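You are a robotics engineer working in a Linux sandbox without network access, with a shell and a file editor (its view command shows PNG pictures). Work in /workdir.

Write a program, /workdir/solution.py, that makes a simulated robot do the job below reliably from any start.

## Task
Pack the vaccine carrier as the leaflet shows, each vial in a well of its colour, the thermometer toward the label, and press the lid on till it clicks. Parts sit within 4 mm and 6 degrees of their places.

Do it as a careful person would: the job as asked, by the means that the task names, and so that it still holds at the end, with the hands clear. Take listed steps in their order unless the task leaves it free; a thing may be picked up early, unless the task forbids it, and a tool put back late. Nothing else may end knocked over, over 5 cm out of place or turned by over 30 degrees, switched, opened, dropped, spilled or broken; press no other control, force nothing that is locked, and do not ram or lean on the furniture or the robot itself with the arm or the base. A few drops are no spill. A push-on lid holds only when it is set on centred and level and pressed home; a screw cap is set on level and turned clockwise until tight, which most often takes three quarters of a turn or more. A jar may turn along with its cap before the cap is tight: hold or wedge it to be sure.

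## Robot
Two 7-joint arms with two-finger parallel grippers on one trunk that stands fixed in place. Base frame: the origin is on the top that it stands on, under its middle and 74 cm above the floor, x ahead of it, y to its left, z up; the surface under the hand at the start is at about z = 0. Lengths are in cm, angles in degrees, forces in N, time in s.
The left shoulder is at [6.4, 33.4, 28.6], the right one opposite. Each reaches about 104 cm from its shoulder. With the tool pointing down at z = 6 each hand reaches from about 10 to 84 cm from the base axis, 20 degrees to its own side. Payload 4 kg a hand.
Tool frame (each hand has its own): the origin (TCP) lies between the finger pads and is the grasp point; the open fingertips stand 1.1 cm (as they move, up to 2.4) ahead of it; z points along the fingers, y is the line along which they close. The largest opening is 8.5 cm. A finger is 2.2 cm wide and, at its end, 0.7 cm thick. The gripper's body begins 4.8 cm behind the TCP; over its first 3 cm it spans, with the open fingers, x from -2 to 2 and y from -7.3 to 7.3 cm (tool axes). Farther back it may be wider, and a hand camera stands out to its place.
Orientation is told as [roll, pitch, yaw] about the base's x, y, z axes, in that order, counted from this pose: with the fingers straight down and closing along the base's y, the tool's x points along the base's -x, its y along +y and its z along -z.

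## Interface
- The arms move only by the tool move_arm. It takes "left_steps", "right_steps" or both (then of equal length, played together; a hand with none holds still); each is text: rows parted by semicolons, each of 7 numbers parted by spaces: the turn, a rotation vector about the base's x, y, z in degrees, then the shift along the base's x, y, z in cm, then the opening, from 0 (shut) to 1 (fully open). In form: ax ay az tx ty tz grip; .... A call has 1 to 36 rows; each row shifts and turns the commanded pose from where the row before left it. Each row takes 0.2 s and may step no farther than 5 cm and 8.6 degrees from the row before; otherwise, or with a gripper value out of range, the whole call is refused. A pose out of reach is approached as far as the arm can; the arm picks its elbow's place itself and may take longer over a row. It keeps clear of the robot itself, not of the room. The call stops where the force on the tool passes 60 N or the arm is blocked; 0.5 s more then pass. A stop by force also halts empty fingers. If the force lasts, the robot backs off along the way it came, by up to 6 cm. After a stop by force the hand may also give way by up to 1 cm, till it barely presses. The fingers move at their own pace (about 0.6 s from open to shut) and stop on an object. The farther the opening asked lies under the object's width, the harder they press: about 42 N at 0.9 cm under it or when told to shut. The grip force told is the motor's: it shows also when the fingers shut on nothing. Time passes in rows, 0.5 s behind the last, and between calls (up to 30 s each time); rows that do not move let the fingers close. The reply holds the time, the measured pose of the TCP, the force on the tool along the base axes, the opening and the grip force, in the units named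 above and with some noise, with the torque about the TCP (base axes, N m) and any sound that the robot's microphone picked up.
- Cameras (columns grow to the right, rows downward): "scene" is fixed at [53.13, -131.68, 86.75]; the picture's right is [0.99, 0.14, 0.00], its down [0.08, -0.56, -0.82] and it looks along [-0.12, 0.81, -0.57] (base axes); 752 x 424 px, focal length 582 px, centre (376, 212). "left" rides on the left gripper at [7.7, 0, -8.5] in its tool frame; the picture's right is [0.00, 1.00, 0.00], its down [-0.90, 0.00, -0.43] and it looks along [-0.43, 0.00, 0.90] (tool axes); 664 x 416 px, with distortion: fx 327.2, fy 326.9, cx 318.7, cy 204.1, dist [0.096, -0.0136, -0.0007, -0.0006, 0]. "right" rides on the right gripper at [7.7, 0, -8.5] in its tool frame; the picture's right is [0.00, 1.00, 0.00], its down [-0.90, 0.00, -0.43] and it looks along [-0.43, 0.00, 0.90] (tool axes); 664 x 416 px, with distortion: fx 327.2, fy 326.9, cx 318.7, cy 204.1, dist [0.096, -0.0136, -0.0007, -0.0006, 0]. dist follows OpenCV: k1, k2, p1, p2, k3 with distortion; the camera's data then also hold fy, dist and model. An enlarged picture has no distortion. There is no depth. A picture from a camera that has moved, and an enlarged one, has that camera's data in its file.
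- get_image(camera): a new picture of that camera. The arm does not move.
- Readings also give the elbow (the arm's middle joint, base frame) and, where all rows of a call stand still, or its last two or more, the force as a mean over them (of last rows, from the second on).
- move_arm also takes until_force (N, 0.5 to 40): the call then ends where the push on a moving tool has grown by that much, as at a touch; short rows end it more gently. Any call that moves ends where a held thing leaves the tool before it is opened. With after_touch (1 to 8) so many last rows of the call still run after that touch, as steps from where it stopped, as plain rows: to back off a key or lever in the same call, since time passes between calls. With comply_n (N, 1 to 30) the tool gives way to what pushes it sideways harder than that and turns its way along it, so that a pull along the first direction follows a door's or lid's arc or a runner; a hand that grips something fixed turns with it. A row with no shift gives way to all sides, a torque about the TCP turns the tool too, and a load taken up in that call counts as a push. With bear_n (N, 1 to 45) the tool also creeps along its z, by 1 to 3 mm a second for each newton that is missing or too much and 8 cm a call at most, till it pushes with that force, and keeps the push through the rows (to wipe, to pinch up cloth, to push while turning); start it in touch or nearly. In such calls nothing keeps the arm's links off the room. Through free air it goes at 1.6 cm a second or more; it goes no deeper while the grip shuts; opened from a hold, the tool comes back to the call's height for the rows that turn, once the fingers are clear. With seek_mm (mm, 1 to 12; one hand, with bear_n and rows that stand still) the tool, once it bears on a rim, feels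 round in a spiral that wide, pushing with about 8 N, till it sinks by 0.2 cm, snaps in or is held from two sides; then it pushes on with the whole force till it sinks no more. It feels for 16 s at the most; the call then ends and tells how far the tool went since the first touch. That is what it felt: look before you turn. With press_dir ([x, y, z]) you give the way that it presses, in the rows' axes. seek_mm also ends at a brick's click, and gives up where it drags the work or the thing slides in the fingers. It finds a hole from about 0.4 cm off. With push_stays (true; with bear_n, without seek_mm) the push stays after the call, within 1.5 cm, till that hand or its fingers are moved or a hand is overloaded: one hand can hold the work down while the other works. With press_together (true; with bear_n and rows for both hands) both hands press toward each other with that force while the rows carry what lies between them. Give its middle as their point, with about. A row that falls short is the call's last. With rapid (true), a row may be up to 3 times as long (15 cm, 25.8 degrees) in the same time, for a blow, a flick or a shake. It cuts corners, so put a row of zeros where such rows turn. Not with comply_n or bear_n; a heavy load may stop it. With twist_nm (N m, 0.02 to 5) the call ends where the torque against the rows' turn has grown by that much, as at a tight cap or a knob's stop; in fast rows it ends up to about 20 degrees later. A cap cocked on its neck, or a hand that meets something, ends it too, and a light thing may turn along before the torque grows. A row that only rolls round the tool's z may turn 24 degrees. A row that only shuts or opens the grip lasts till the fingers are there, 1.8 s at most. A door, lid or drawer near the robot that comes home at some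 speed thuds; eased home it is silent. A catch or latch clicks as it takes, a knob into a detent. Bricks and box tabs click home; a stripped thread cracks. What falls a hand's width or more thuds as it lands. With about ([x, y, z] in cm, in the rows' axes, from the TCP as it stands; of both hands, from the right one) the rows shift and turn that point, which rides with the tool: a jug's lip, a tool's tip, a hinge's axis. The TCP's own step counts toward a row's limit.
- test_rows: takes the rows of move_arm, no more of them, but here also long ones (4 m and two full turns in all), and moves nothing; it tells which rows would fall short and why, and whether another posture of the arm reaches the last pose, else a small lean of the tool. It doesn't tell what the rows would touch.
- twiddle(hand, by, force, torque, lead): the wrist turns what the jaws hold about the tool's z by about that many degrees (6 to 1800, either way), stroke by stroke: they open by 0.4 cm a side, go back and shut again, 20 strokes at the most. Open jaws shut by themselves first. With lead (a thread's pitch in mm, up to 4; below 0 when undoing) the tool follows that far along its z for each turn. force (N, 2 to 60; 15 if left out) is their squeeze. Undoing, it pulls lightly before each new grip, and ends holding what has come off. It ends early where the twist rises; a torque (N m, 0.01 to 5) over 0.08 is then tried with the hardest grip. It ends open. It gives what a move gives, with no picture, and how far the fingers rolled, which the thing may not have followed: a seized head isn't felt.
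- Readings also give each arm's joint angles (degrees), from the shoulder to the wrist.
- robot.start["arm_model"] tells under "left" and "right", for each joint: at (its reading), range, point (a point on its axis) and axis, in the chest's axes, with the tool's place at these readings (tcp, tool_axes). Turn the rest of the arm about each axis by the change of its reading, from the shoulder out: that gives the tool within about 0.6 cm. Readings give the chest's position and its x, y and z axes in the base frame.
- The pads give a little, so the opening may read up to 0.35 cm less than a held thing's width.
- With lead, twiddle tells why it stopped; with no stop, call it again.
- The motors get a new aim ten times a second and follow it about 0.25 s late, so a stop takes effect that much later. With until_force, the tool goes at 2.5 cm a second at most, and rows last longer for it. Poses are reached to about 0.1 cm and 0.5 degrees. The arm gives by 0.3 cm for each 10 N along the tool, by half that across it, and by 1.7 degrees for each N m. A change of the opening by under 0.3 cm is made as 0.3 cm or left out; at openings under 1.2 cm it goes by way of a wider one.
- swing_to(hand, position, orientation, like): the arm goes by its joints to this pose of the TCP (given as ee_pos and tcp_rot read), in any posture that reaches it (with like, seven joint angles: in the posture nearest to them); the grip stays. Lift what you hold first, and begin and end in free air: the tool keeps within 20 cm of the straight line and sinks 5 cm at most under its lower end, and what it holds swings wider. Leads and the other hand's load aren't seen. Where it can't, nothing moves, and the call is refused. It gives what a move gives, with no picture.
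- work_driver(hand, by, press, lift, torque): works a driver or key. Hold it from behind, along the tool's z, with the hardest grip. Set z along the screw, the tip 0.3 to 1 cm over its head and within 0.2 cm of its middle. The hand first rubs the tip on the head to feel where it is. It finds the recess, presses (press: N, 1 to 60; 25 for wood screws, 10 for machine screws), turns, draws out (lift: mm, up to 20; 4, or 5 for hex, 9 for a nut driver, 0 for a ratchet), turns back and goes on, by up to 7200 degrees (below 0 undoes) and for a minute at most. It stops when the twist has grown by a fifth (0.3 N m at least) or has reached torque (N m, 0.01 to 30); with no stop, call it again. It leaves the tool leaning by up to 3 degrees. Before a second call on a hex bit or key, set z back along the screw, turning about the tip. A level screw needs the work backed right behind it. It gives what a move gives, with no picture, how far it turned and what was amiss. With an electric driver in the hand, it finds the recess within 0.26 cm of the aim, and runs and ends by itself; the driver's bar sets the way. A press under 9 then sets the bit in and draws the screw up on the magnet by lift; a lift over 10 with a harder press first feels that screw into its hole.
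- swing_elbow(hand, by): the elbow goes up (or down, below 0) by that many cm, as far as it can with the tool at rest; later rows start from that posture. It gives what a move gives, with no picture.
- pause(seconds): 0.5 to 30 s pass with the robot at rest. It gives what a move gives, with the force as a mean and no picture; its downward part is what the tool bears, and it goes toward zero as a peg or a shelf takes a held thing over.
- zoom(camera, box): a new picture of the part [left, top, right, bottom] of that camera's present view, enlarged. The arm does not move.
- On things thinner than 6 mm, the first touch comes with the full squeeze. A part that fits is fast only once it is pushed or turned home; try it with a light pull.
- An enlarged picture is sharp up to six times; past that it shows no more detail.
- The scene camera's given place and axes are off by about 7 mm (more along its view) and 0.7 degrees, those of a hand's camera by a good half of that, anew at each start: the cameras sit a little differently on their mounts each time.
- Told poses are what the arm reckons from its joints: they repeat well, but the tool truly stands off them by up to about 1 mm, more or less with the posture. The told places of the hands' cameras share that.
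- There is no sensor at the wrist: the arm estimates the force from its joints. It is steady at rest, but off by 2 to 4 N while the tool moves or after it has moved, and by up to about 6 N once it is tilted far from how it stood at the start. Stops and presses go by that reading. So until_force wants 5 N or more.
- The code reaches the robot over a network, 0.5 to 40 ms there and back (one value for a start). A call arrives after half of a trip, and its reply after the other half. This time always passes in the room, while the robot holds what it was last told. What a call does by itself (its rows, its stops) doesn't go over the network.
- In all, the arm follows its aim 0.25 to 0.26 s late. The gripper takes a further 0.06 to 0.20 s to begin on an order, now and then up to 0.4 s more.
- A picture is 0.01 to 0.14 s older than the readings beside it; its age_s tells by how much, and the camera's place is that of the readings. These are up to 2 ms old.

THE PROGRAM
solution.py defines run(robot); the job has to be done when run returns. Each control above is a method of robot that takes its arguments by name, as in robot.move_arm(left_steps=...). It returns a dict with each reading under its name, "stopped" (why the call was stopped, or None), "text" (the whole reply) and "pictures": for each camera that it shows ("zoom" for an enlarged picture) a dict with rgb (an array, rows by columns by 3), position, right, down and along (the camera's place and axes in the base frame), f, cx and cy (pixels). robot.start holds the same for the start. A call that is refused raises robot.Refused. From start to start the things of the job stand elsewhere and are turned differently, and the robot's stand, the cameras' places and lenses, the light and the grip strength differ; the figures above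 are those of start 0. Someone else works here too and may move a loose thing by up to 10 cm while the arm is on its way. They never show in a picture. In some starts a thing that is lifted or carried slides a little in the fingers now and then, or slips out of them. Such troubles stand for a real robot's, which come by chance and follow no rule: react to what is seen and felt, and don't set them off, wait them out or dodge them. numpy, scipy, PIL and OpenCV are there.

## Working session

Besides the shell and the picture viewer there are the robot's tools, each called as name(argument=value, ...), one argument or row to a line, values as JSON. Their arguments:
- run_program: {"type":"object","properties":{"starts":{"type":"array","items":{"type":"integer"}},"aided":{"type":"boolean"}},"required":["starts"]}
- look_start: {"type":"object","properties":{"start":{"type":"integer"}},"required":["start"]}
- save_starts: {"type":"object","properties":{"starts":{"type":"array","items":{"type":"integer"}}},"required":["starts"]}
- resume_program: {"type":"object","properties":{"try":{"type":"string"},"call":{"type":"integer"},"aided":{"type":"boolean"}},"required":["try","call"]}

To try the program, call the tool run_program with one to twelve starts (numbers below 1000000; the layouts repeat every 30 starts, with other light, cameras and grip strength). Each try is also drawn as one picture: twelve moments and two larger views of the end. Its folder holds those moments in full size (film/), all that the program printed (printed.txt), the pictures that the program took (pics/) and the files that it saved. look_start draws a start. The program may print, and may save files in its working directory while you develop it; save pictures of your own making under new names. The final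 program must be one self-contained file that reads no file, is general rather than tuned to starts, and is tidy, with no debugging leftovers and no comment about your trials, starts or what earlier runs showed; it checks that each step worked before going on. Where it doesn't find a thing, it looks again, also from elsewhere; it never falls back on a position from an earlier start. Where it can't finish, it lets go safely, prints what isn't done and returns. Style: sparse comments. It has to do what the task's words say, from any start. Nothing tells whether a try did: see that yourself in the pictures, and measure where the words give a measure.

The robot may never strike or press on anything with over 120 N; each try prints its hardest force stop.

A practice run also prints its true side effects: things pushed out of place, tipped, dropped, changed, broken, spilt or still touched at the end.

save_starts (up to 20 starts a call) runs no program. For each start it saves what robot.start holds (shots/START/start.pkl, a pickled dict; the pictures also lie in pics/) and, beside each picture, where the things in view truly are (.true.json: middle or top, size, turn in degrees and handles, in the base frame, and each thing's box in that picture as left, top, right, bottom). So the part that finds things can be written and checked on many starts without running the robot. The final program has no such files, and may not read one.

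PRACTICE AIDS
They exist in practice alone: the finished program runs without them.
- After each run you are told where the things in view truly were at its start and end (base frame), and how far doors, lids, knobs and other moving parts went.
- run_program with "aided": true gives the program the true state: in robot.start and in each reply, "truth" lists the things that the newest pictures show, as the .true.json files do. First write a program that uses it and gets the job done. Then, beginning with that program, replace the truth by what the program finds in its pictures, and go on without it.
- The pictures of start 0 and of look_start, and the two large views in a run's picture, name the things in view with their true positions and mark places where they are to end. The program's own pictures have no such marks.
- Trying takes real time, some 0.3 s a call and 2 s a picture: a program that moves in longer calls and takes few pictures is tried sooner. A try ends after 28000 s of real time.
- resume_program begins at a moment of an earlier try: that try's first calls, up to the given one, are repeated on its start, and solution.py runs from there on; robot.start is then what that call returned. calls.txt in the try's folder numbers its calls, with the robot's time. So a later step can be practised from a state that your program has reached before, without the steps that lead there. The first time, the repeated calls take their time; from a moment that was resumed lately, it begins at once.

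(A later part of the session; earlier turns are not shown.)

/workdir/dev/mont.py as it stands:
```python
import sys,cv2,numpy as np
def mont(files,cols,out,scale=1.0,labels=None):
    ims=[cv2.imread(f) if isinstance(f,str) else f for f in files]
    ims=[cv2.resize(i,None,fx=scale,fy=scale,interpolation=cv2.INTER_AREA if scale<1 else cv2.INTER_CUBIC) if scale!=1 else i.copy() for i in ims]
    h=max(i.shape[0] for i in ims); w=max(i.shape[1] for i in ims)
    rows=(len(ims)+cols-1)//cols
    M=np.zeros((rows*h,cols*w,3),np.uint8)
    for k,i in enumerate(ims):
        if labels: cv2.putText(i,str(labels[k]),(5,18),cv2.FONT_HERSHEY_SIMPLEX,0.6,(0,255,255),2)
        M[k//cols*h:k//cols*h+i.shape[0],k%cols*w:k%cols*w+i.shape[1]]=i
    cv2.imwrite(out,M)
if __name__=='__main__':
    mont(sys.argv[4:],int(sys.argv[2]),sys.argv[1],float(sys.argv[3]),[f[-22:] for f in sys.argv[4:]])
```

```bash
cd /workdir/dev; ls -la . ../runs | head -100; cat a_core.py
```

```text
.:
total 6108
drwxr-xr-x 2 agent agent    4096 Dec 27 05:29 .
drwxr-xr-x 7 agent agent    4096 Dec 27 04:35 ..
-rw-r--r-- 1 agent agent   13226 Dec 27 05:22 a_core.py
-rw-r--r-- 1 agent agent   10489 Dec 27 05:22 b_vision.py
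-rw-r--r-- 1 agent agent    4690 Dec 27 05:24 ba.py
-rw-r--r-- 1 agent agent    1388 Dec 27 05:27 c_things.py
-rw-r--r-- 1 agent agent     176 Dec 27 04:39 cal3.npy
-rw-r--r-- 1 agent agent    1433 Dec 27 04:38 ex1.py
-rw-r--r-- 1 agent agent    3070 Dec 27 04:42 ex2.py
-rw-r--r-- 1 agent agent    3414 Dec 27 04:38 ex_base.py
-rw-r--r-- 1 agent agent    1093 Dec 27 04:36 grid.py
-rw-r--r-- 1 agent agent    1870 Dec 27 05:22 h.py
-rw-r--r-- 1 agent agent     635 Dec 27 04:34 lay.py
-rw-r--r-- 1 agent agent     753 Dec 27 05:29 lay2.py
-rw-r--r-- 1 agent agent     389 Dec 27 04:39 lg.py
-rw-r--r-- 1 agent agent  848481 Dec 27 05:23 m1.png
-rw-r--r-- 1 agent agent 3150124 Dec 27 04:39 m2.png
-rw-r--r-- 1 agent agent 2094413 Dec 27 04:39 m3.png
-rw-r--r-- 1 agent agent    1216 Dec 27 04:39 m_car.py
-rw-r--r-- 1 agent agent    1722 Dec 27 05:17 m_col.py
-rw-r--r-- 1 agent agent    1106 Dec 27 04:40 m_ins.py
-rw-r--r-- 1 agent agent    1783 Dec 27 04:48 m_room.py
-rw-r--r-- 1 agent agent     877 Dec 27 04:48 m_room2.py
-rw-r--r-- 1 agent agent    3189 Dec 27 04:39 meas.py
-rw-r--r-- 1 agent agent     786 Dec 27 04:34 mont.py
-rw-r--r-- 1 agent agent     850 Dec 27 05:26 mounts.pkl
-rw-r--r-- 1 agent agent     956 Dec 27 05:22 t1.py
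-rw-r--r-- 1 agent agent    3568 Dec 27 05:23 t2.py
-rw-r--r-- 1 agent agent    1121 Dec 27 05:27 t3.py
-rw-r--r-- 1 agent agent    7928 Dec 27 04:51 t_aided.py
-rw-r--r-- 1 agent agent    1141 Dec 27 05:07 t_exp1.py
-rw-r--r-- 1 agent agent    1456 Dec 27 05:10 t_exp2.py

../runs:
total 76
drwxr-xr-x 19 agent agent 4096 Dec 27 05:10 .
drwxr-xr-x  7 agent agent 4096 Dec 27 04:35 ..
drwxr-xr-x  3 agent agent 4096 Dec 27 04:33 002_start1
drwxr-xr-x  4 agent agent 4096 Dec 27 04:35 004_start3
drwxr-xr-x  4 agent agent 4096 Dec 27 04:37 005_start3
drwxr-xr-x  4 agent agent 4096 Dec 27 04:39 006_start3
drwxr-xr-x  4 agent agent 4096 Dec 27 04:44 007_start3
drwxr-xr-x  4 agent agent 4096 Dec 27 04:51 008_start3
drwxr-xr-x  4 agent agent 4096 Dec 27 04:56 009_start3
drwxr-xr-x  4 agent agent 4096 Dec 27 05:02 010_start0
drwxr-xr-x  4 agent agent 4096 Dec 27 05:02 010_start1
drwxr-xr-x  4 agent agent 4096 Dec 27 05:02 010_start2
drwxr-xr-x  4 agent agent 4096 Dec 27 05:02 010_start4
drwxr-xr-x  4 agent agent 4096 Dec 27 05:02 010_start5
drwxr-xr-x  4 agent agent 4096 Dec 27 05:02 010_start6
drwxr-xr-x  4 agent agent 4096 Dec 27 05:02 010_start7
drwxr-xr-x  4 agent agent 4096 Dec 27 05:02 010_start8
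drwxr-xr-x  4 agent agent 4096 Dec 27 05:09 011_start4
drwxr-xr-x  4 agent agent 4096 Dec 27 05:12 012_start4
"""Packs the vaccine carrier as its leaflet shows: four ice packs, the insert, four vials, the
thermometer, the foam pad and the lid. Lengths are in cm, angles in degrees, poses 4x4 matrices."""
import itertools
import re
from dataclasses import dataclass, field, replace

import cv2
import numpy as np
from scipy.ndimage import gaussian_filter1d
from scipy.spatial import cKDTree
from scipy.spatial.transform import Rotation


class Trouble(Exception):
    """A step went wrong in a way that the step itself cannot mend."""


# ---------------------------------------------------------------- poses

def shift(x=0.0, y=0.0, z=0.0):
    T = np.eye(4)
    T[:3, 3] = x, y, z
    return T


def turn(x=0.0, y=0.0, z=0.0):
    T = np.eye(4)
    T[:3, :3] = cv2.Rodrigues(np.radians([x, y, z]).astype(float))[0]
    return T


def inv(T):
    return np.linalg.inv(T)


def carry(T, points):
    return np.asarray(points, float) @ T[:3, :3].T + T[:3, 3]


def unit(v):
    return v / np.maximum(np.linalg.norm(v, axis=-1, keepdims=True), 1e-9)


def wrap(angle, period=360.0):
    return (angle + period / 2) % period - period / 2


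def heading(v):
    return np.degrees(np.arctan2(v[1], v[0]))


def rotvec(T):
    return Rotation.from_matrix(T[:3, :3]).as_rotvec(degrees=True)


def tilt_of(T):
    return np.degrees(np.arccos(np.clip(T[2, 2], -1, 1)))


def apart(A, B):
    return np.linalg.norm(A[:3, 3] - B[:3, 3]), np.linalg.norm(rotvec(A @ inv(B)))


def spread(A, B):
    return np.linalg.norm(A[:2, 3] - B[:2, 3])


def at_height(T, z):
    return shift(z=z - T[2, 3]) @ T


DOWN = np.diag([-1.0, 1.0, -1.0, 1.0])


def tool(yaw, lean=0.0):
    """Fingers down; a positive lean tips the wrist away from the camera's side."""
    return turn(z=yaw) @ turn(y=lean) @ DOWN


def yaw_of(T):
    return heading(T[:3, 1]) - 90


# ---------------------------------------------------------------- solids

@dataclass(eq=False)
class Block:
    """A box with its upright edges rounded by `corner` and the others by `edge`. A hole is no
    solid: it is the patch that interrupts its colour."""
    pose: np.ndarray
    half: tuple
    corner: float = 0.0
    edge: float = 0.0
    colour: str = None
    hole: bool = False

    def moved(self, T):
        return replace(self, pose=T @ self.pose)

    def local(self, points):
        return (points - self.pose[:3, 3]) @ self.pose[:3, :3]

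    def distance(self, points):
        q = np.abs(self.local(points)) - self.half
        flat = q[..., :2] + self.corner
        side = np.linalg.norm(np.maximum(flat, 0), axis=-1) + np.minimum(flat.max(-1), 0) - self.corner
        return np.hypot(np.maximum(side, 0), np.maximum(q[..., 2], 0)) + np.minimum(np.maximum(side, q[..., 2]), 0)

    def cuts(self, starts, ends):
        """Which of these segments pass through the block."""
        p = self.local(starts)
        d = self.local(ends) - p + 1e-9
        a, b = (-np.array(self.half) - p) / d, (np.array(self.half) - p) / d
        enter, leave = np.minimum(a, b).max(1).clip(0), np.maximum(a, b).min(1).clip(None, 1)
        return (enter < leave) & (self.distance(starts + (enter + leave)[:, None] / 2 * (ends - starts)) < 0)

    def hull(self):
        around, up = np.meshgrid(np.radians(np.arange(5, 360, 10)), np.radians([-89, -65, -45, -25, -1, 1, 25, 45, 65, 89]))
        flat = np.stack([np.cos(around), np.sin(around), 0 * up], -1).reshape(-1, 3)
        up = up.reshape(-1, 1)
        core = np.subtract(self.half, [self.corner, self.corner, self.edge]) * np.sign(flat + up * [0, 0, 1])
        return carry(self.pose, core + flat * (self.corner - self.edge * (1 - np.cos(up))) + self.edge * np.sin(up) * [0, 0, 1])

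    def skin(self, gap=1.5):
        axes = [np.linspace(-h, h, int(2 * h / gap) + 2) for h in self.half]
        points = np.array(list(itertools.product(*axes)))
        points = points[(np.abs(points) >= np.array(self.half) - 1e-6).any(1)]
        core = np.array(self.half[:2]) - self.corner
        inner = np.clip(points[:, :2], -core, core)
        out = points[:, :2] - inner
        points[:, :2] = inner + unit(out) * np.minimum(np.linalg.norm(out, axis=1), self.corner)[:, None]
        return carry(self.pose, points)


def block(length, width, low, high, x=0.0, y=0.0, **style):
    return Block(shift(x, y, (low + high) / 2), (length / 2, width / 2, (high - low) / 2), **style)


def cylinder(radius, low, high, x=0.0, y=0.0, **style):
    return block(2 * radius, 2 * radius, low, high, x, y, corner=radius, **style)


def placed(blocks, T):
    return [b.moved(T) for b in blocks]


def clearance(points, obstacles):
    return min((b.distance(points).min() for b in obstacles if not b.hole), default=np.inf)


# ---------------------------------------------------------------- the robot

FULL_OPENING = 8.5
UPPER_ARM, FOREARM, WRIST = 42.08, 31.43, 30.95
MAST = [cylinder(5.0, 0, 7.5), block(19, 5.4, 7.5, 11, x=-2.7),
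        cylinder(2.4, 0, 66).moved(shift(z=10) @ turn(y=-15)), block(14, 16, 76, 94, x=-13)]
HAND_BODY = np.vstack([b.skin(2.0) for b in (
    cylinder(3.8, -14, -6.5), cylinder(4.8, -36, -14), block(4, 3.6, -11.5, -7.2, x=8.4),
    block(5, 9, -19, -15, x=6.5), block(3, 4, -14, -8, x=-4.6))])


def tip_depth(opening):
    """How far the fingertips stand ahead of the TCP."""
    return 1.1 + np.sqrt(5.75 ** 2 - (opening / 2 - 0.565) ** 2) - 4.4


def finger_outline(opening):
    """Rows of half width, distance from the middle and depth along the back of a finger."""
    tip, pad = tip_depth(opening), opening / 2
    return np.array([[1.1, pad, tip], [1.1, pad + 0.7, tip], [1.1, pad + 0.8, tip - 1.8], [1.3, pad + 1.6, tip - 3.7],
                     [1.3, pad + 3.0, tip - 4.6], [0.9, 6.1 + 0.14 * opening, -6.5], [0.9, 6.1 + 0.14 * opening, -8.5]])


def finger_hulls(opening):
    """Convex pieces that cover the fingers as the hand's camera sees them."""
    tip, pad = tip_depth(opening), opening / 2
    outline = finger_outline(opening)
    pieces = [outline[:4], [*outline[3:6] + [0.5, 0, 0], [1.95, pad, tip - 3.9], [1.95, 0.8, -6.5]]]
    pieces[0] = [*pieces[0], [1.1, pad, tip - 3.9]]
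    return [np.vstack([np.multiply(piece, [sx, sy, 1]) for sx in (1, -1)]) for piece in pieces for sy in (1, -1)]


def hand_points(opening):
    outline = finger_outline(opening)
    t = np.linspace(0, len(outline) - 1, 3 * len(outline) - 2)
    back = np.column_stack([np.interp(t, np.arange(len(outline)), c) for c in outline.T])
    link = np.linspace([1.95, opening / 2 + 1.2, tip_depth(opening) - 4.0], [1.95, 2.0, -7.7], 4)
    quarter = np.vstack([back, link, back * [0, 1, 1]])
    return np.vstack([quarter * [sx, sy, 1] for sx in (1, -1) for sy in (1, -1)] + [HAND_BODY])


def straight(A, B, step=4.5, twist=8.0):
    gap, angle = apart(A, B)
    count = max(1, int(np.ceil(max(gap / step, angle / twist))))
    w, path = rotvec(B @ inv(A)), []
    for t in np.linspace(0, 1, count + 1)[1:]:
        T = turn(*(w * t)) @ A
        T[:3, 3] = A[:3, 3] + t * (B[:3, 3] - A[:3, 3])
        path.append(T)
    return path


class Arm:
    def __init__(self, robot, side):
        self.robot, self.side = robot, side
        self.sign = 1 if side == 'right' else -1
        self.shoulder = np.add(robot.start['chest position'], robot.start['arm_model'][side]['point'][1])
        x, y, z = self.shoulder
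        self.base = [cylinder(5.2, 0, z - 8, x, y), cylinder(7.0, z - 8, z + 42, x, y)]
        self.opening = FULL_OPENING
        self.mount = np.eye(4)
        self.heard = ''
        self.note(robot.start)

    def note(self, reply):
        key = self.side + '_'
        self.pose = shift(*reply[key + 'ee_pos']) @ DOWN
        self.pose[:3, :3] = Rotation.from_euler('xyz', reply[key + 'tcp_rot'], degrees=True).as_matrix() @ DOWN[:3, :3]
        self.joints = np.array(reply[key + 'joint angles'])
        self.force = np.array(reply[key + 'contact_force'])
        self.width, self.squeeze = reply[key + 'grip_width'], reply[key + 'grasp_force']
        self.heard += reply['text']
        return reply['stopped']

    def posture(self, T):
        """Bearing of the wrist, shoulder, elbow and wrist bend and wrist roll with the elbow up; None beyond reach."""
        d = T[:3, 3] - WRIST * T[:3, 2] - self.shoulder
        span = np.linalg.norm(d)
        if not UPPER_ARM - FOREARM + 1 < span < UPPER_ARM + FOREARM:
            return None
        elbow = np.degrees(np.arccos((span ** 2 - UPPER_ARM ** 2 - FOREARM ** 2) / (2 * UPPER_ARM * FOREARM)))
        lift = np.degrees(np.arccos(d[2] / span) - np.arccos((span ** 2 + UPPER_ARM ** 2 - FOREARM ** 2) / (2 * UPPER_ARM * span)))
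        M = inv(turn(z=heading(d)) @ turn(y=lift + elbow)) @ T
        return heading(d), lift, elbow, tilt_of(M), -heading([-M[2, 0], M[2, 1]]) % 360

    def slack(self, T):
        """Degrees by which the tightest joint stays clear of its stop."""
        posture = self.posture(T)
        if posture is None:
            return -90.0
        _, _, elbow, bend, roll = posture
        return min(145 - elbow, elbow - 12, 117 - bend, bend - 10, 162 - abs(roll - 180))

    def route(self, A, B, late_turn=False):
        """Poses from A to B that keep the wrist within its range and away from the shoulder."""
        ends = []
        for T in (A, B):
            d = T[:3, 3] - WRIST * T[:3, 2] - self.shoulder
            bearing, posture = heading(d), self.posture(T)
            roll = posture[4] if posture else (yaw_of(T) - bearing) % 360
            if T is self.pose:
                roll += 360 * round((180 + self.sign * self.joints[6] - roll) / 360)
            yaw = bearing + roll + wrap(yaw_of(T) - bearing - roll)
            ends.append((d, bearing, yaw, rotvec(turn(z=-yaw) @ T @ DOWN)))
        (d0, a0, yaw0, w0), (d1, a1, yaw1, w1) = ends
        r0, r1 = np.hypot(*d0[:2]), np.hypot(*d1[:2])

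        def along(t):
            if abs(a1 - a0) > 80:
                bearing, radius = a0 + t * (a1 - a0), r0 + t * (r1 - r0)
            else:
                d = d0 + t * (d1 - d0)
                bearing, radius = heading(d), max(np.hypot(*d[:2]), min(r0, r1))
            s = max(0.0, 2 * t - 1) if late_turn else t
            yaw = yaw0 + s * (yaw1 - yaw0) if late_turn else bearing + (yaw0 - a0) * (1 - s) + (yaw1 - a1) * s
            T = turn(z=yaw) @ turn(*(w0 + s * (w1 - w0))) @ DOWN
            T[:3, 3] = self.shoulder + radius * turn(z=bearing)[:3, 0] + WRIST * T[:3, 2]
            T[2, 3] = A[2, 3] + t * (B[2, 3] - A[2, 3])
            return T

        t = np.linspace(0, 1, 25)
        coarse = [along(x) for x in t]
        cost = np.cumsum([0] + [max(*np.divide(apart(P, Q), (4.0, 7.5)), 1e-6) for P, Q in zip(coarse, coarse[1:])])
        return [along(x) for x in np.interp(np.linspace(0, cost[-1], int(cost[-1]) + 2)[1:], cost, t)]

    def rows(self, path, start):
        steps = ([*rotvec(B @ inv(A)), *(B[:3, 3] - A[:3, 3]), self.opening / FULL_OPENING]
                 for A, B in zip([start] + path, path))
        return {self.side + '_steps': '; '.join(' '.join(f'{x:.4f}' for x in row) for row in steps)}

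    def follow(self, path, **guards):
        """Plays the poses and returns why the arm was stopped, if it was."""
        for first in range(0, len(path), 30):
            part = path[first:first + 30]
            part = straight(self.pose, part[0], 4.8, 8.4) + part[1:]
            stopped = self.note(self.robot.move_arm(**self.rows(part[:36], self.pose), **guards))
            if stopped:
                return stopped
            gap, angle = apart(self.pose, part[-1])
            if gap > 1.5 or angle > 5:
                return 'fell short'
        return None

    def line(self, T, step=4.0, **guards):
        return self.follow(straight(self.pose, T, step), **guards)

    def settle(self, T, gap=0.04, angle=0.3):
        for _ in range(3):
            off = apart(self.pose, T)
            if off[0] < gap and off[1] < angle:
                break
            stopped = self.line(T)
            if stopped:
                return stopped
        return None

    def set_fingers(self, opening):
        self.opening = float(np.clip(opening, 0, FULL_OPENING))
        return self.follow([self.pose] * 2)

    def swing(self, T):
        """Goes by the joints to a pose whose tool lies in the arm's plane, and ends with the elbow up."""
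        bearing, lift, elbow, bend, roll = self.posture(T)
        like = np.array([self.sign * bearing, lift, 0, elbow, 0, bend, self.sign * (roll - 180)])
        angles = Rotation.from_matrix((T @ DOWN)[:3, :3]).as_euler('xyz', degrees=True)
        return self.note(self.robot.swing_to(hand=self.side, position=T[:3, 3].tolist(),
                                             orientation=angles.tolist(), like=like.tolist()))

    def polar(self, bearing, radius, height, roll=180.0, outward=0.0):
        """The pose with the wrist at this bearing and radius and the fingers tipped outward."""
        T = turn(z=bearing) @ turn(y=-outward) @ tool(roll)
        return shift(*(self.shoulder * [1, 1, 0] + radius * turn(z=bearing)[:3, 0] + [0, 0, height + WRIST] + WRIST * T[:3, 2])) @ T

    def test(self, path):
        return self.robot.test_rows(**self.rows(path, self.pose))
```

```bash
cd /workdir/dev; cat b_vision.py; cat c_things.py; cat h.py
```

```text
# ---------------------------------------------------------------- seeing

def ramp(x, low, high):
    return np.clip((x - low) / (high - low), 0, 1)


def colour_maps(rgb, table):
    """How much each pixel looks like each paint, judged against the colour of the table."""
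    level = np.log(rgb / table + 0.03)
    red, blue = level[..., 0] - level[..., 1] + 0.04, level[..., 2] - level[..., 1] - 0.05
    return {
        'ice': ramp(-red, 0.04, 0.15) * ramp(blue, -0.1, -0.03) * ramp(-blue, -0.36, -0.24) * ramp(level[..., 2], -1.2, -0.9),
        'blue': ramp(blue, 0.18, 0.38) * ramp(-red, 0.05, 0.2),
        'red': ramp(red, 0.25, 0.65),
        'green': ramp(np.minimum(-red, -blue), 0.1, 0.32),
        'yellow': ramp(-blue, 0.2, 0.5) * ramp(red, -0.2, -0.05) * ramp(-red, -0.55, -0.4),
        'light': level.min(2) / 0.5,
        'dark': -np.clip(level.max(2), -0.9, 0.1) / 0.4}


def sample(image, pixels):
    return cv2.remap(image, pixels.astype(np.float32), None, cv2.INTER_LINEAR, borderValue=0)


class View:
    def __init__(self, picture, arm):
        self.arm, self.tool, self.raw = arm, arm.pose, picture['rgb']
        self.told = shift(*picture['position'])
        self.told[:3, :3] = Rotation.from_matrix(np.transpose([picture[k] for k in ('right', 'down', 'along')])).as_matrix()
        self.focal = np.array([picture['f'], picture.get('fy', picture['f'])])
        self.centre = np.array([picture['cx'], picture['cy']]) - 0.5
        self.dist = np.array(picture.get('dist', np.zeros(5)), float)
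        self.rgb = cv2.GaussianBlur(self.raw.astype(np.float32), (0, 0), 0.7)
        self.paint = colour_maps(self.rgb, arm.table_colour)
        self.clear = np.ones(self.raw.shape[:2], np.float32)
        for quad in finger_hulls(arm.width):
            corners = self.project(carry(self.tool, quad)).astype(np.int32)
            cv2.fillConvexPoly(self.clear, cv2.convexHull(corners), 0)
        self.clear = cv2.erode(self.clear, np.ones((5, 5) if arm.calibrated else (25, 25), np.uint8))

    @property
    def pose(self):
        return self.told @ self.arm.mount

    @property
    def eye(self):
        return self.pose[:3, 3]

    def project(self, points):
        q = carry(inv(self.pose), points)
        x, y = np.moveaxis(np.clip(q[..., :2] / np.maximum(q[..., 2:], 1e-3), -1.6, 1.6), -1, 0)
        k1, k2, p1, p2, k3 = self.dist
        r = x * x + y * y
        gain = 1 + r * (k1 + r * (k2 + r * k3))
        bent = [x * gain + 2 * p1 * x * y + p2 * (r + 2 * x * x), y * gain + p1 * (r + 2 * y * y) + 2 * p2 * x * y]
        return np.stack(bent, -1) * self.focal + self.centre

    def rays(self, pixels):
        flat = cv2.undistortPoints(((pixels - self.centre) / self.focal)[:, None], np.eye(3), self.dist)[:, 0]
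        return unit(np.column_stack([flat, np.ones(len(flat))]) @ self.pose[:3, :3].T)

    def shows(self, points, solids):
        shown = sample(self.clear, self.project(points)[None])[0] > 0.99
        starts = points + 0.6 * unit(self.eye - points)
        for solid in solids:
            if shown.any() and not solid.hole:
                shown &= ~solid.cuts(starts, self.eye)
        return shown

    def outline(self, shape):
        """Points along the block's silhouette, and unit vectors that point out of it."""
        cloud = shape.hull()
        q = carry(inv(self.pose), cloud)
        flat = self.focal * q[:, :2] / np.maximum(q[:, 2:], 1.0)
        ring = cv2.convexHull(flat.astype(np.float32), returnPoints=False).ravel()
        ring = np.append(ring, ring[0])
        length = np.cumsum([0, *np.linalg.norm(np.diff(flat[ring], axis=0), axis=1) + 1e-6])
        count = int(np.clip(length[-1] / 4, 16, 160))
        at = np.interp((np.arange(count) + 0.5) / count * length[-1], length, np.arange(len(ring)))
        a, b = cloud[ring[at.astype(int)]], cloud[ring[at.astype(int) + 1]]
        out = unit(np.cross(unit(a - self.eye), unit(b - a)))
        out *= np.sign(out @ (self.eye - shape.pose[:3, 3]))[:, None]
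        return a + (at % 1)[:, None] * (b - a), out

    def edges(self, shapes, solids, reach):
        """For the visible outline points of the coloured shapes: point, outward direction, cm to
        the nearest fitting edge in the picture (NaN for none) and pixels per cm."""
        found = [np.zeros((0, 8))]
        for shape in (s for s in shapes if s.colour):
            points, out = self.outline(shape)
            beside = points + 0.2 * out
            shown = self.shows(points, []) & self.shows(beside, [*shapes, *solids])
            for other in (*shapes, *solids):
                if other.colour == shape.colour and not (other.hole or shape.hole):
                    shown &= ~other.cuts(beside, 2 * beside - self.eye)
            if not shown.any():
                continue
            points, out = points[shown], out[shown]
            at = self.project(points)
            step = (self.project(points + 0.01 * out) - at) / 0.01
            scale = np.linalg.norm(step, axis=1)
            span = max(3, int(reach * np.median(scale)))
            offsets = np.arange(-span - 2, span + 2.1, 0.5)
            pixels = at[:, None] + offsets[:, None] * unit(step)[:, None]
            paint, clear = sample(self.paint[shape.colour], pixels), sample(self.clear, pixels) > 0.99
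            drop = (paint[:, :-8] - paint[:, 8:]) * (-1 if shape.hole else 1) * clear[:, :-8] * clear[:, 8:]
            slope = np.linalg.norm(gaussian_filter1d(sample(self.rgb, pixels), 1.0, axis=1, order=1), axis=2)
            before, peak, after = slope[:, 3:-5], slope[:, 4:-4], slope[:, 5:-3]
            merit = np.minimum(drop, 0.8) * (peak >= np.maximum(before, after)) * peak ** 0.3 * (drop > 0.3)
            best = (merit / (1 + (offsets[4:-4] / span) ** 2)).argmax(1)
            pick = np.arange(len(best)), best
            bend = np.minimum(before[pick] - 2 * peak[pick] + after[pick], -1e-6)
            gap = (offsets[4 + best] + 0.25 * (before[pick] - after[pick]) / bend) / scale
            found.append(np.column_stack([points, out, np.where(merit[pick] > 0, gap, np.nan), scale]))
        return np.vstack(found)


def twist(x):
    return shift(*x[:3]) @ turn(*x[3:])


def leverage(edges, frame):
    """How far each outline point moves outward for a unit twist in this frame."""
    points, out = carry(inv(frame), edges[:, :3]), edges[:, 3:6] @ frame[:3, :3]
    return np.hstack([out, np.radians(np.cross(points, out))])


def solve(rows, edges, so_far, doubt, reach):
    """The robust least-squares step that closes the gaps; `doubt` is the spread of each unknown."""
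    good = ~np.isnan(edges[:, 6])
    rows, gap, scale = rows[good], edges[good, 6], edges[good, 7]
    stiffness, step = 1 / np.square(np.maximum(doubt, 1e-5)), np.zeros(len(doubt))
    for share in (1.0, 0.6, 0.4, 0.25, 0.25):
        miss = (gap - rows @ step) * scale / np.maximum(0.7, share * reach * scale)
        weighted = rows.T * (scale / (1 + miss ** 2)) ** 2
        step = np.linalg.solve(weighted @ rows + np.diag(stiffness), weighted @ gap - stiffness * so_far)
    return step


def agreeing(edges):
    return np.abs(edges[:, 6] * edges[:, 7]) < np.maximum(1.3, 0.06 * edges[:, 7])


@dataclass
class Fit:
    pose: np.ndarray
    seen: np.ndarray
    agreed: np.ndarray

    @property
    def support(self):
        return self.agreed.sum() / max(self.seen.sum(), 12)


REACHES = (1.2, 0.8, 0.5, 0.25, 0.12, 0.1)


def fit(shapes, pose, views, doubt, solids=(), frame=None, reaches=REACHES):
    """Moves the shapes, by twists in `frame`, until their outlines lie on the pictures' edges."""
    frame = pose if frame is None else frame
    x, T = np.zeros(6), pose
    for reach in reaches:
        edges = np.vstack([view.edges(placed(shapes, T), solids, reach) for view in views])
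        x += solve(leverage(edges, frame @ shift(*x[:3])), edges, x, np.array(doubt), reach)
        T = frame @ twist(x) @ inv(frame) @ pose
    last = [view.edges(placed(shapes, T), solids, 0.1) for view in views]
    return Fit(T, np.array([len(e) for e in last]), np.array([agreeing(e).sum() for e in last]))


def calibrate(arm, shapes, pose, views, solids):
    """Finds how the camera truly sits on the hand from views of one standing thing."""
    x, doubt = np.zeros(12), np.array([3, 3, 0, 0, 0, 10, 0.4, 0.4, 0.4, 0.7, 0.7, 0.7])
    for reach in REACHES:
        edges = [view.edges(placed(shapes, pose @ twist(x[:6])), solids, reach) for view in views]
        rows = np.vstack([np.hstack([leverage(e, pose @ shift(*x[:3])), -leverage(e, view.pose)]) for e, view in zip(edges, views)])
        x += solve(rows, np.vstack(edges), x, doubt, reach)
        arm.mount = twist(x[6:])
    return fit(shapes, pose @ twist(x[:6]), views, STANDING, solids, reaches=REACHES[-2:])


STANDING = (3, 3, 0, 0, 0, 20)
CELL = 0.4


def stencil(shape, size):
    """Weights that answer to the block's footprint against the strip around it."""
    corners = (shape.hull()[:, :2] / CELL + size // 2) * 16
    inside = cv2.fillConvexPoly(np.zeros((size, size), np.uint8), cv2.convexHull(corners.astype(np.int32)), 1, shift=4)
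    around = cv2.dilate(inside, cv2.getStructuringElement(cv2.MORPH_ELLIPSE, (5, 5))) - inside
    return (inside / inside.sum() - around / around.sum()).astype(np.float32) * (-1 if shape.hole else 1)


def likely_places(shapes, view, middle, radius, yaws, count):
    """Where on the table, and how turned, these shapes would best explain the picture's colours."""
    shapes = [s for s in shapes if s.colour]
    ticks = np.arange(-radius, radius, CELL)
    x, y = np.meshgrid(middle[0] + ticks, middle[1] + ticks)
    plans = []
    for shape in shapes:
        pixels = view.project(np.stack([x, y, np.full_like(x, shape.hull()[:, 2].max())], -1))
        plans.append(sample(view.paint[shape.colour] * view.clear, pixels))
    size = 2 * int(max(np.linalg.norm(s.hull()[:, :2], axis=1).max() for s in shapes) / CELL + 4) + 1
    scores = np.array([sum(cv2.filter2D(plan, -1, stencil(s.moved(turn(z=yaw)), size)) for s, plan in zip(shapes, plans))
                       for yaw in yaws]) / len(shapes)
    best, places = scores.max(0), []
    while len(places) < count and best.max() > 0.2:
        row, column = np.unravel_index(best.argmax(), best.shape)
        places.append(shift(x[row, column], y[row, column]) @ turn(z=yaws[scores[:, row, column].argmax()]))
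        cv2.circle(best, (int(column), int(row)), max(6, size // 4), 0, -1)
    return places


# ---------------------------------------------------------------- the things

def four(*blocks):
    return [b.moved(turn(z=90 * k)) for k in range(4) for b in blocks]


def vial(colour):
    return [cylinder(1.07, 4.6, 5.0, colour=colour), cylinder(1.22, 2.22, 3.1, colour=colour),
            cylinder(1.18, 0, 3.6), cylinder(1.0, 3.6, 4.6)]


CARRIER = [block(18.6, 18.6, 8.7, 9.7, colour='blue', hole=True), block(17, 17, 0, 2.0),
           *four(block(20.4, 2.1, 0, 8.7, y=9.4), block(18.6, 1.0, 8.7, 9.7, y=8.8), block(3, 3, 2, 9.7, 6.85, 6.85))]
PACK = [block(10.5, 2.82, 0, 9.53, corner=0.53, edge=0.53, colour='ice'), cylinder(0.84, 9.58, 9.6, colour='ice', hole=True)]
INSERT = [*(cylinder(1.52, 0.35, 2.15, x, y, colour='red' if x < 0 else 'green') for x in (-2.7, 2.7) for y in (-2.7, 2.7)),
          block(1.85, 3.35, 2.1, 2.2, y=-3.1, colour='light'), block(1.8, 3.3, 0.4, 2.1, y=-3.1),
          block(10, 10, 0, 0.35, corner=2.2), cylinder(0.45, 0.4, 5.8), cylinder(0.7, 5.8, 7.2)]
THERMOMETER = [block(2.72, 1.21, 0, 6.8, corner=0.18, edge=0.18, colour='yellow')]
FOAM = [block(10.24, 10.24, 0, 1.8, corner=0.35, edge=0.35, colour='dark'), block(1.8, 1.8, 1.8, 3.4)]
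LID = [block(10.93, 1.58, 7.8, 9.2, corner=0.4, edge=0.4, colour='blue'),
       *(block(1.4, 1.6, 6.2, 8.2, x, corner=0.3, colour='blue') for x in (-4.72, 4.72)), block(21, 21, 0, 6.2, corner=1.5)]
import os,pickle,types
for f in('a_core','b_vision','c_things'): exec(compile(open(f'/workdir/dev/{f}.py').read(),f,'exec'))
from mont import mont
def load(run): return pickle.load(open(f'/workdir/runs/{run}/log.pkl','rb'))
def tpose(t): return shift(*t['centre'][:2],t['foot_top_z'][0])@turn(z=t['yaw'])
class FakeArm:
    def __init__(s,table): s.mount=np.eye(4);s.calibrated=True;s.table_colour=table
    def view(s,e):
        if 'pose' not in e:
            r=e['read'];T=shift(*r[e['cam']+'_ee_pos']);T[:3,:3]=Rotation.from_euler('xyz',r[e['cam']+'_tcp_rot'],degrees=True).as_matrix();e['pose']=T@DOWN;e['width']=r[e['cam']+'_grip_width']
        s.pose=e['pose'];s.width=e['width'];v=View(e['pic'],s);v.e=e;return v
def fake(L,cam='right'):
    a=FakeArm(np.median([np.median(e['pic']['rgb'][:240].reshape(-1,3),0) for e in L if e['cam']==cam and e['tag'] in('survey','carrier')],0).astype(np.float32));return a
def draw(v,shapes,solids=(),zoom=1,reach=.1,crop=None):
    im=v.raw[...,::-1].copy();m=v.clear<.5;im[m]=im[m]//2+np.array([60,0,60],np.uint8)
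    im=cv2.resize(im,None,fx=zoom,fy=zoom,interpolation=cv2.INTER_CUBIC)
    E=v.edges(shapes,solids,reach)
    if len(E):
        uv=(v.project(E[:,:3])+.5)*zoom
        for p,ok,g in zip(uv,agreeing(E),E[:,6]): cv2.circle(im,(int(p[0]),int(p[1])),1,(0,255,0) if ok else (0,0,255) if np.isnan(g) else (0,255,255),-1)
        if crop:
            c=((uv.min(0)+uv.max(0))/2).astype(int);h=int(max((uv.max(0)-uv.min(0)).max()/2+10,crop/2))
            im=cv2.resize(cv2.getRectSubPix(im,(2*h,2*h),(float(c[0]),float(c[1]))),(crop,crop),interpolation=cv2.INTER_AREA)
    elif crop: im=cv2.resize(im,(crop,crop))
    return im
SH={'ice pack':PACK,'vial insert':INSERT,'vaccine vial':vial('red'),'diluent vial':vial('green'),'thermometer':THERMOMETER,'foam pad':FOAM,'carrier lid':LID,'vaccine carrier':CARRIER}
```

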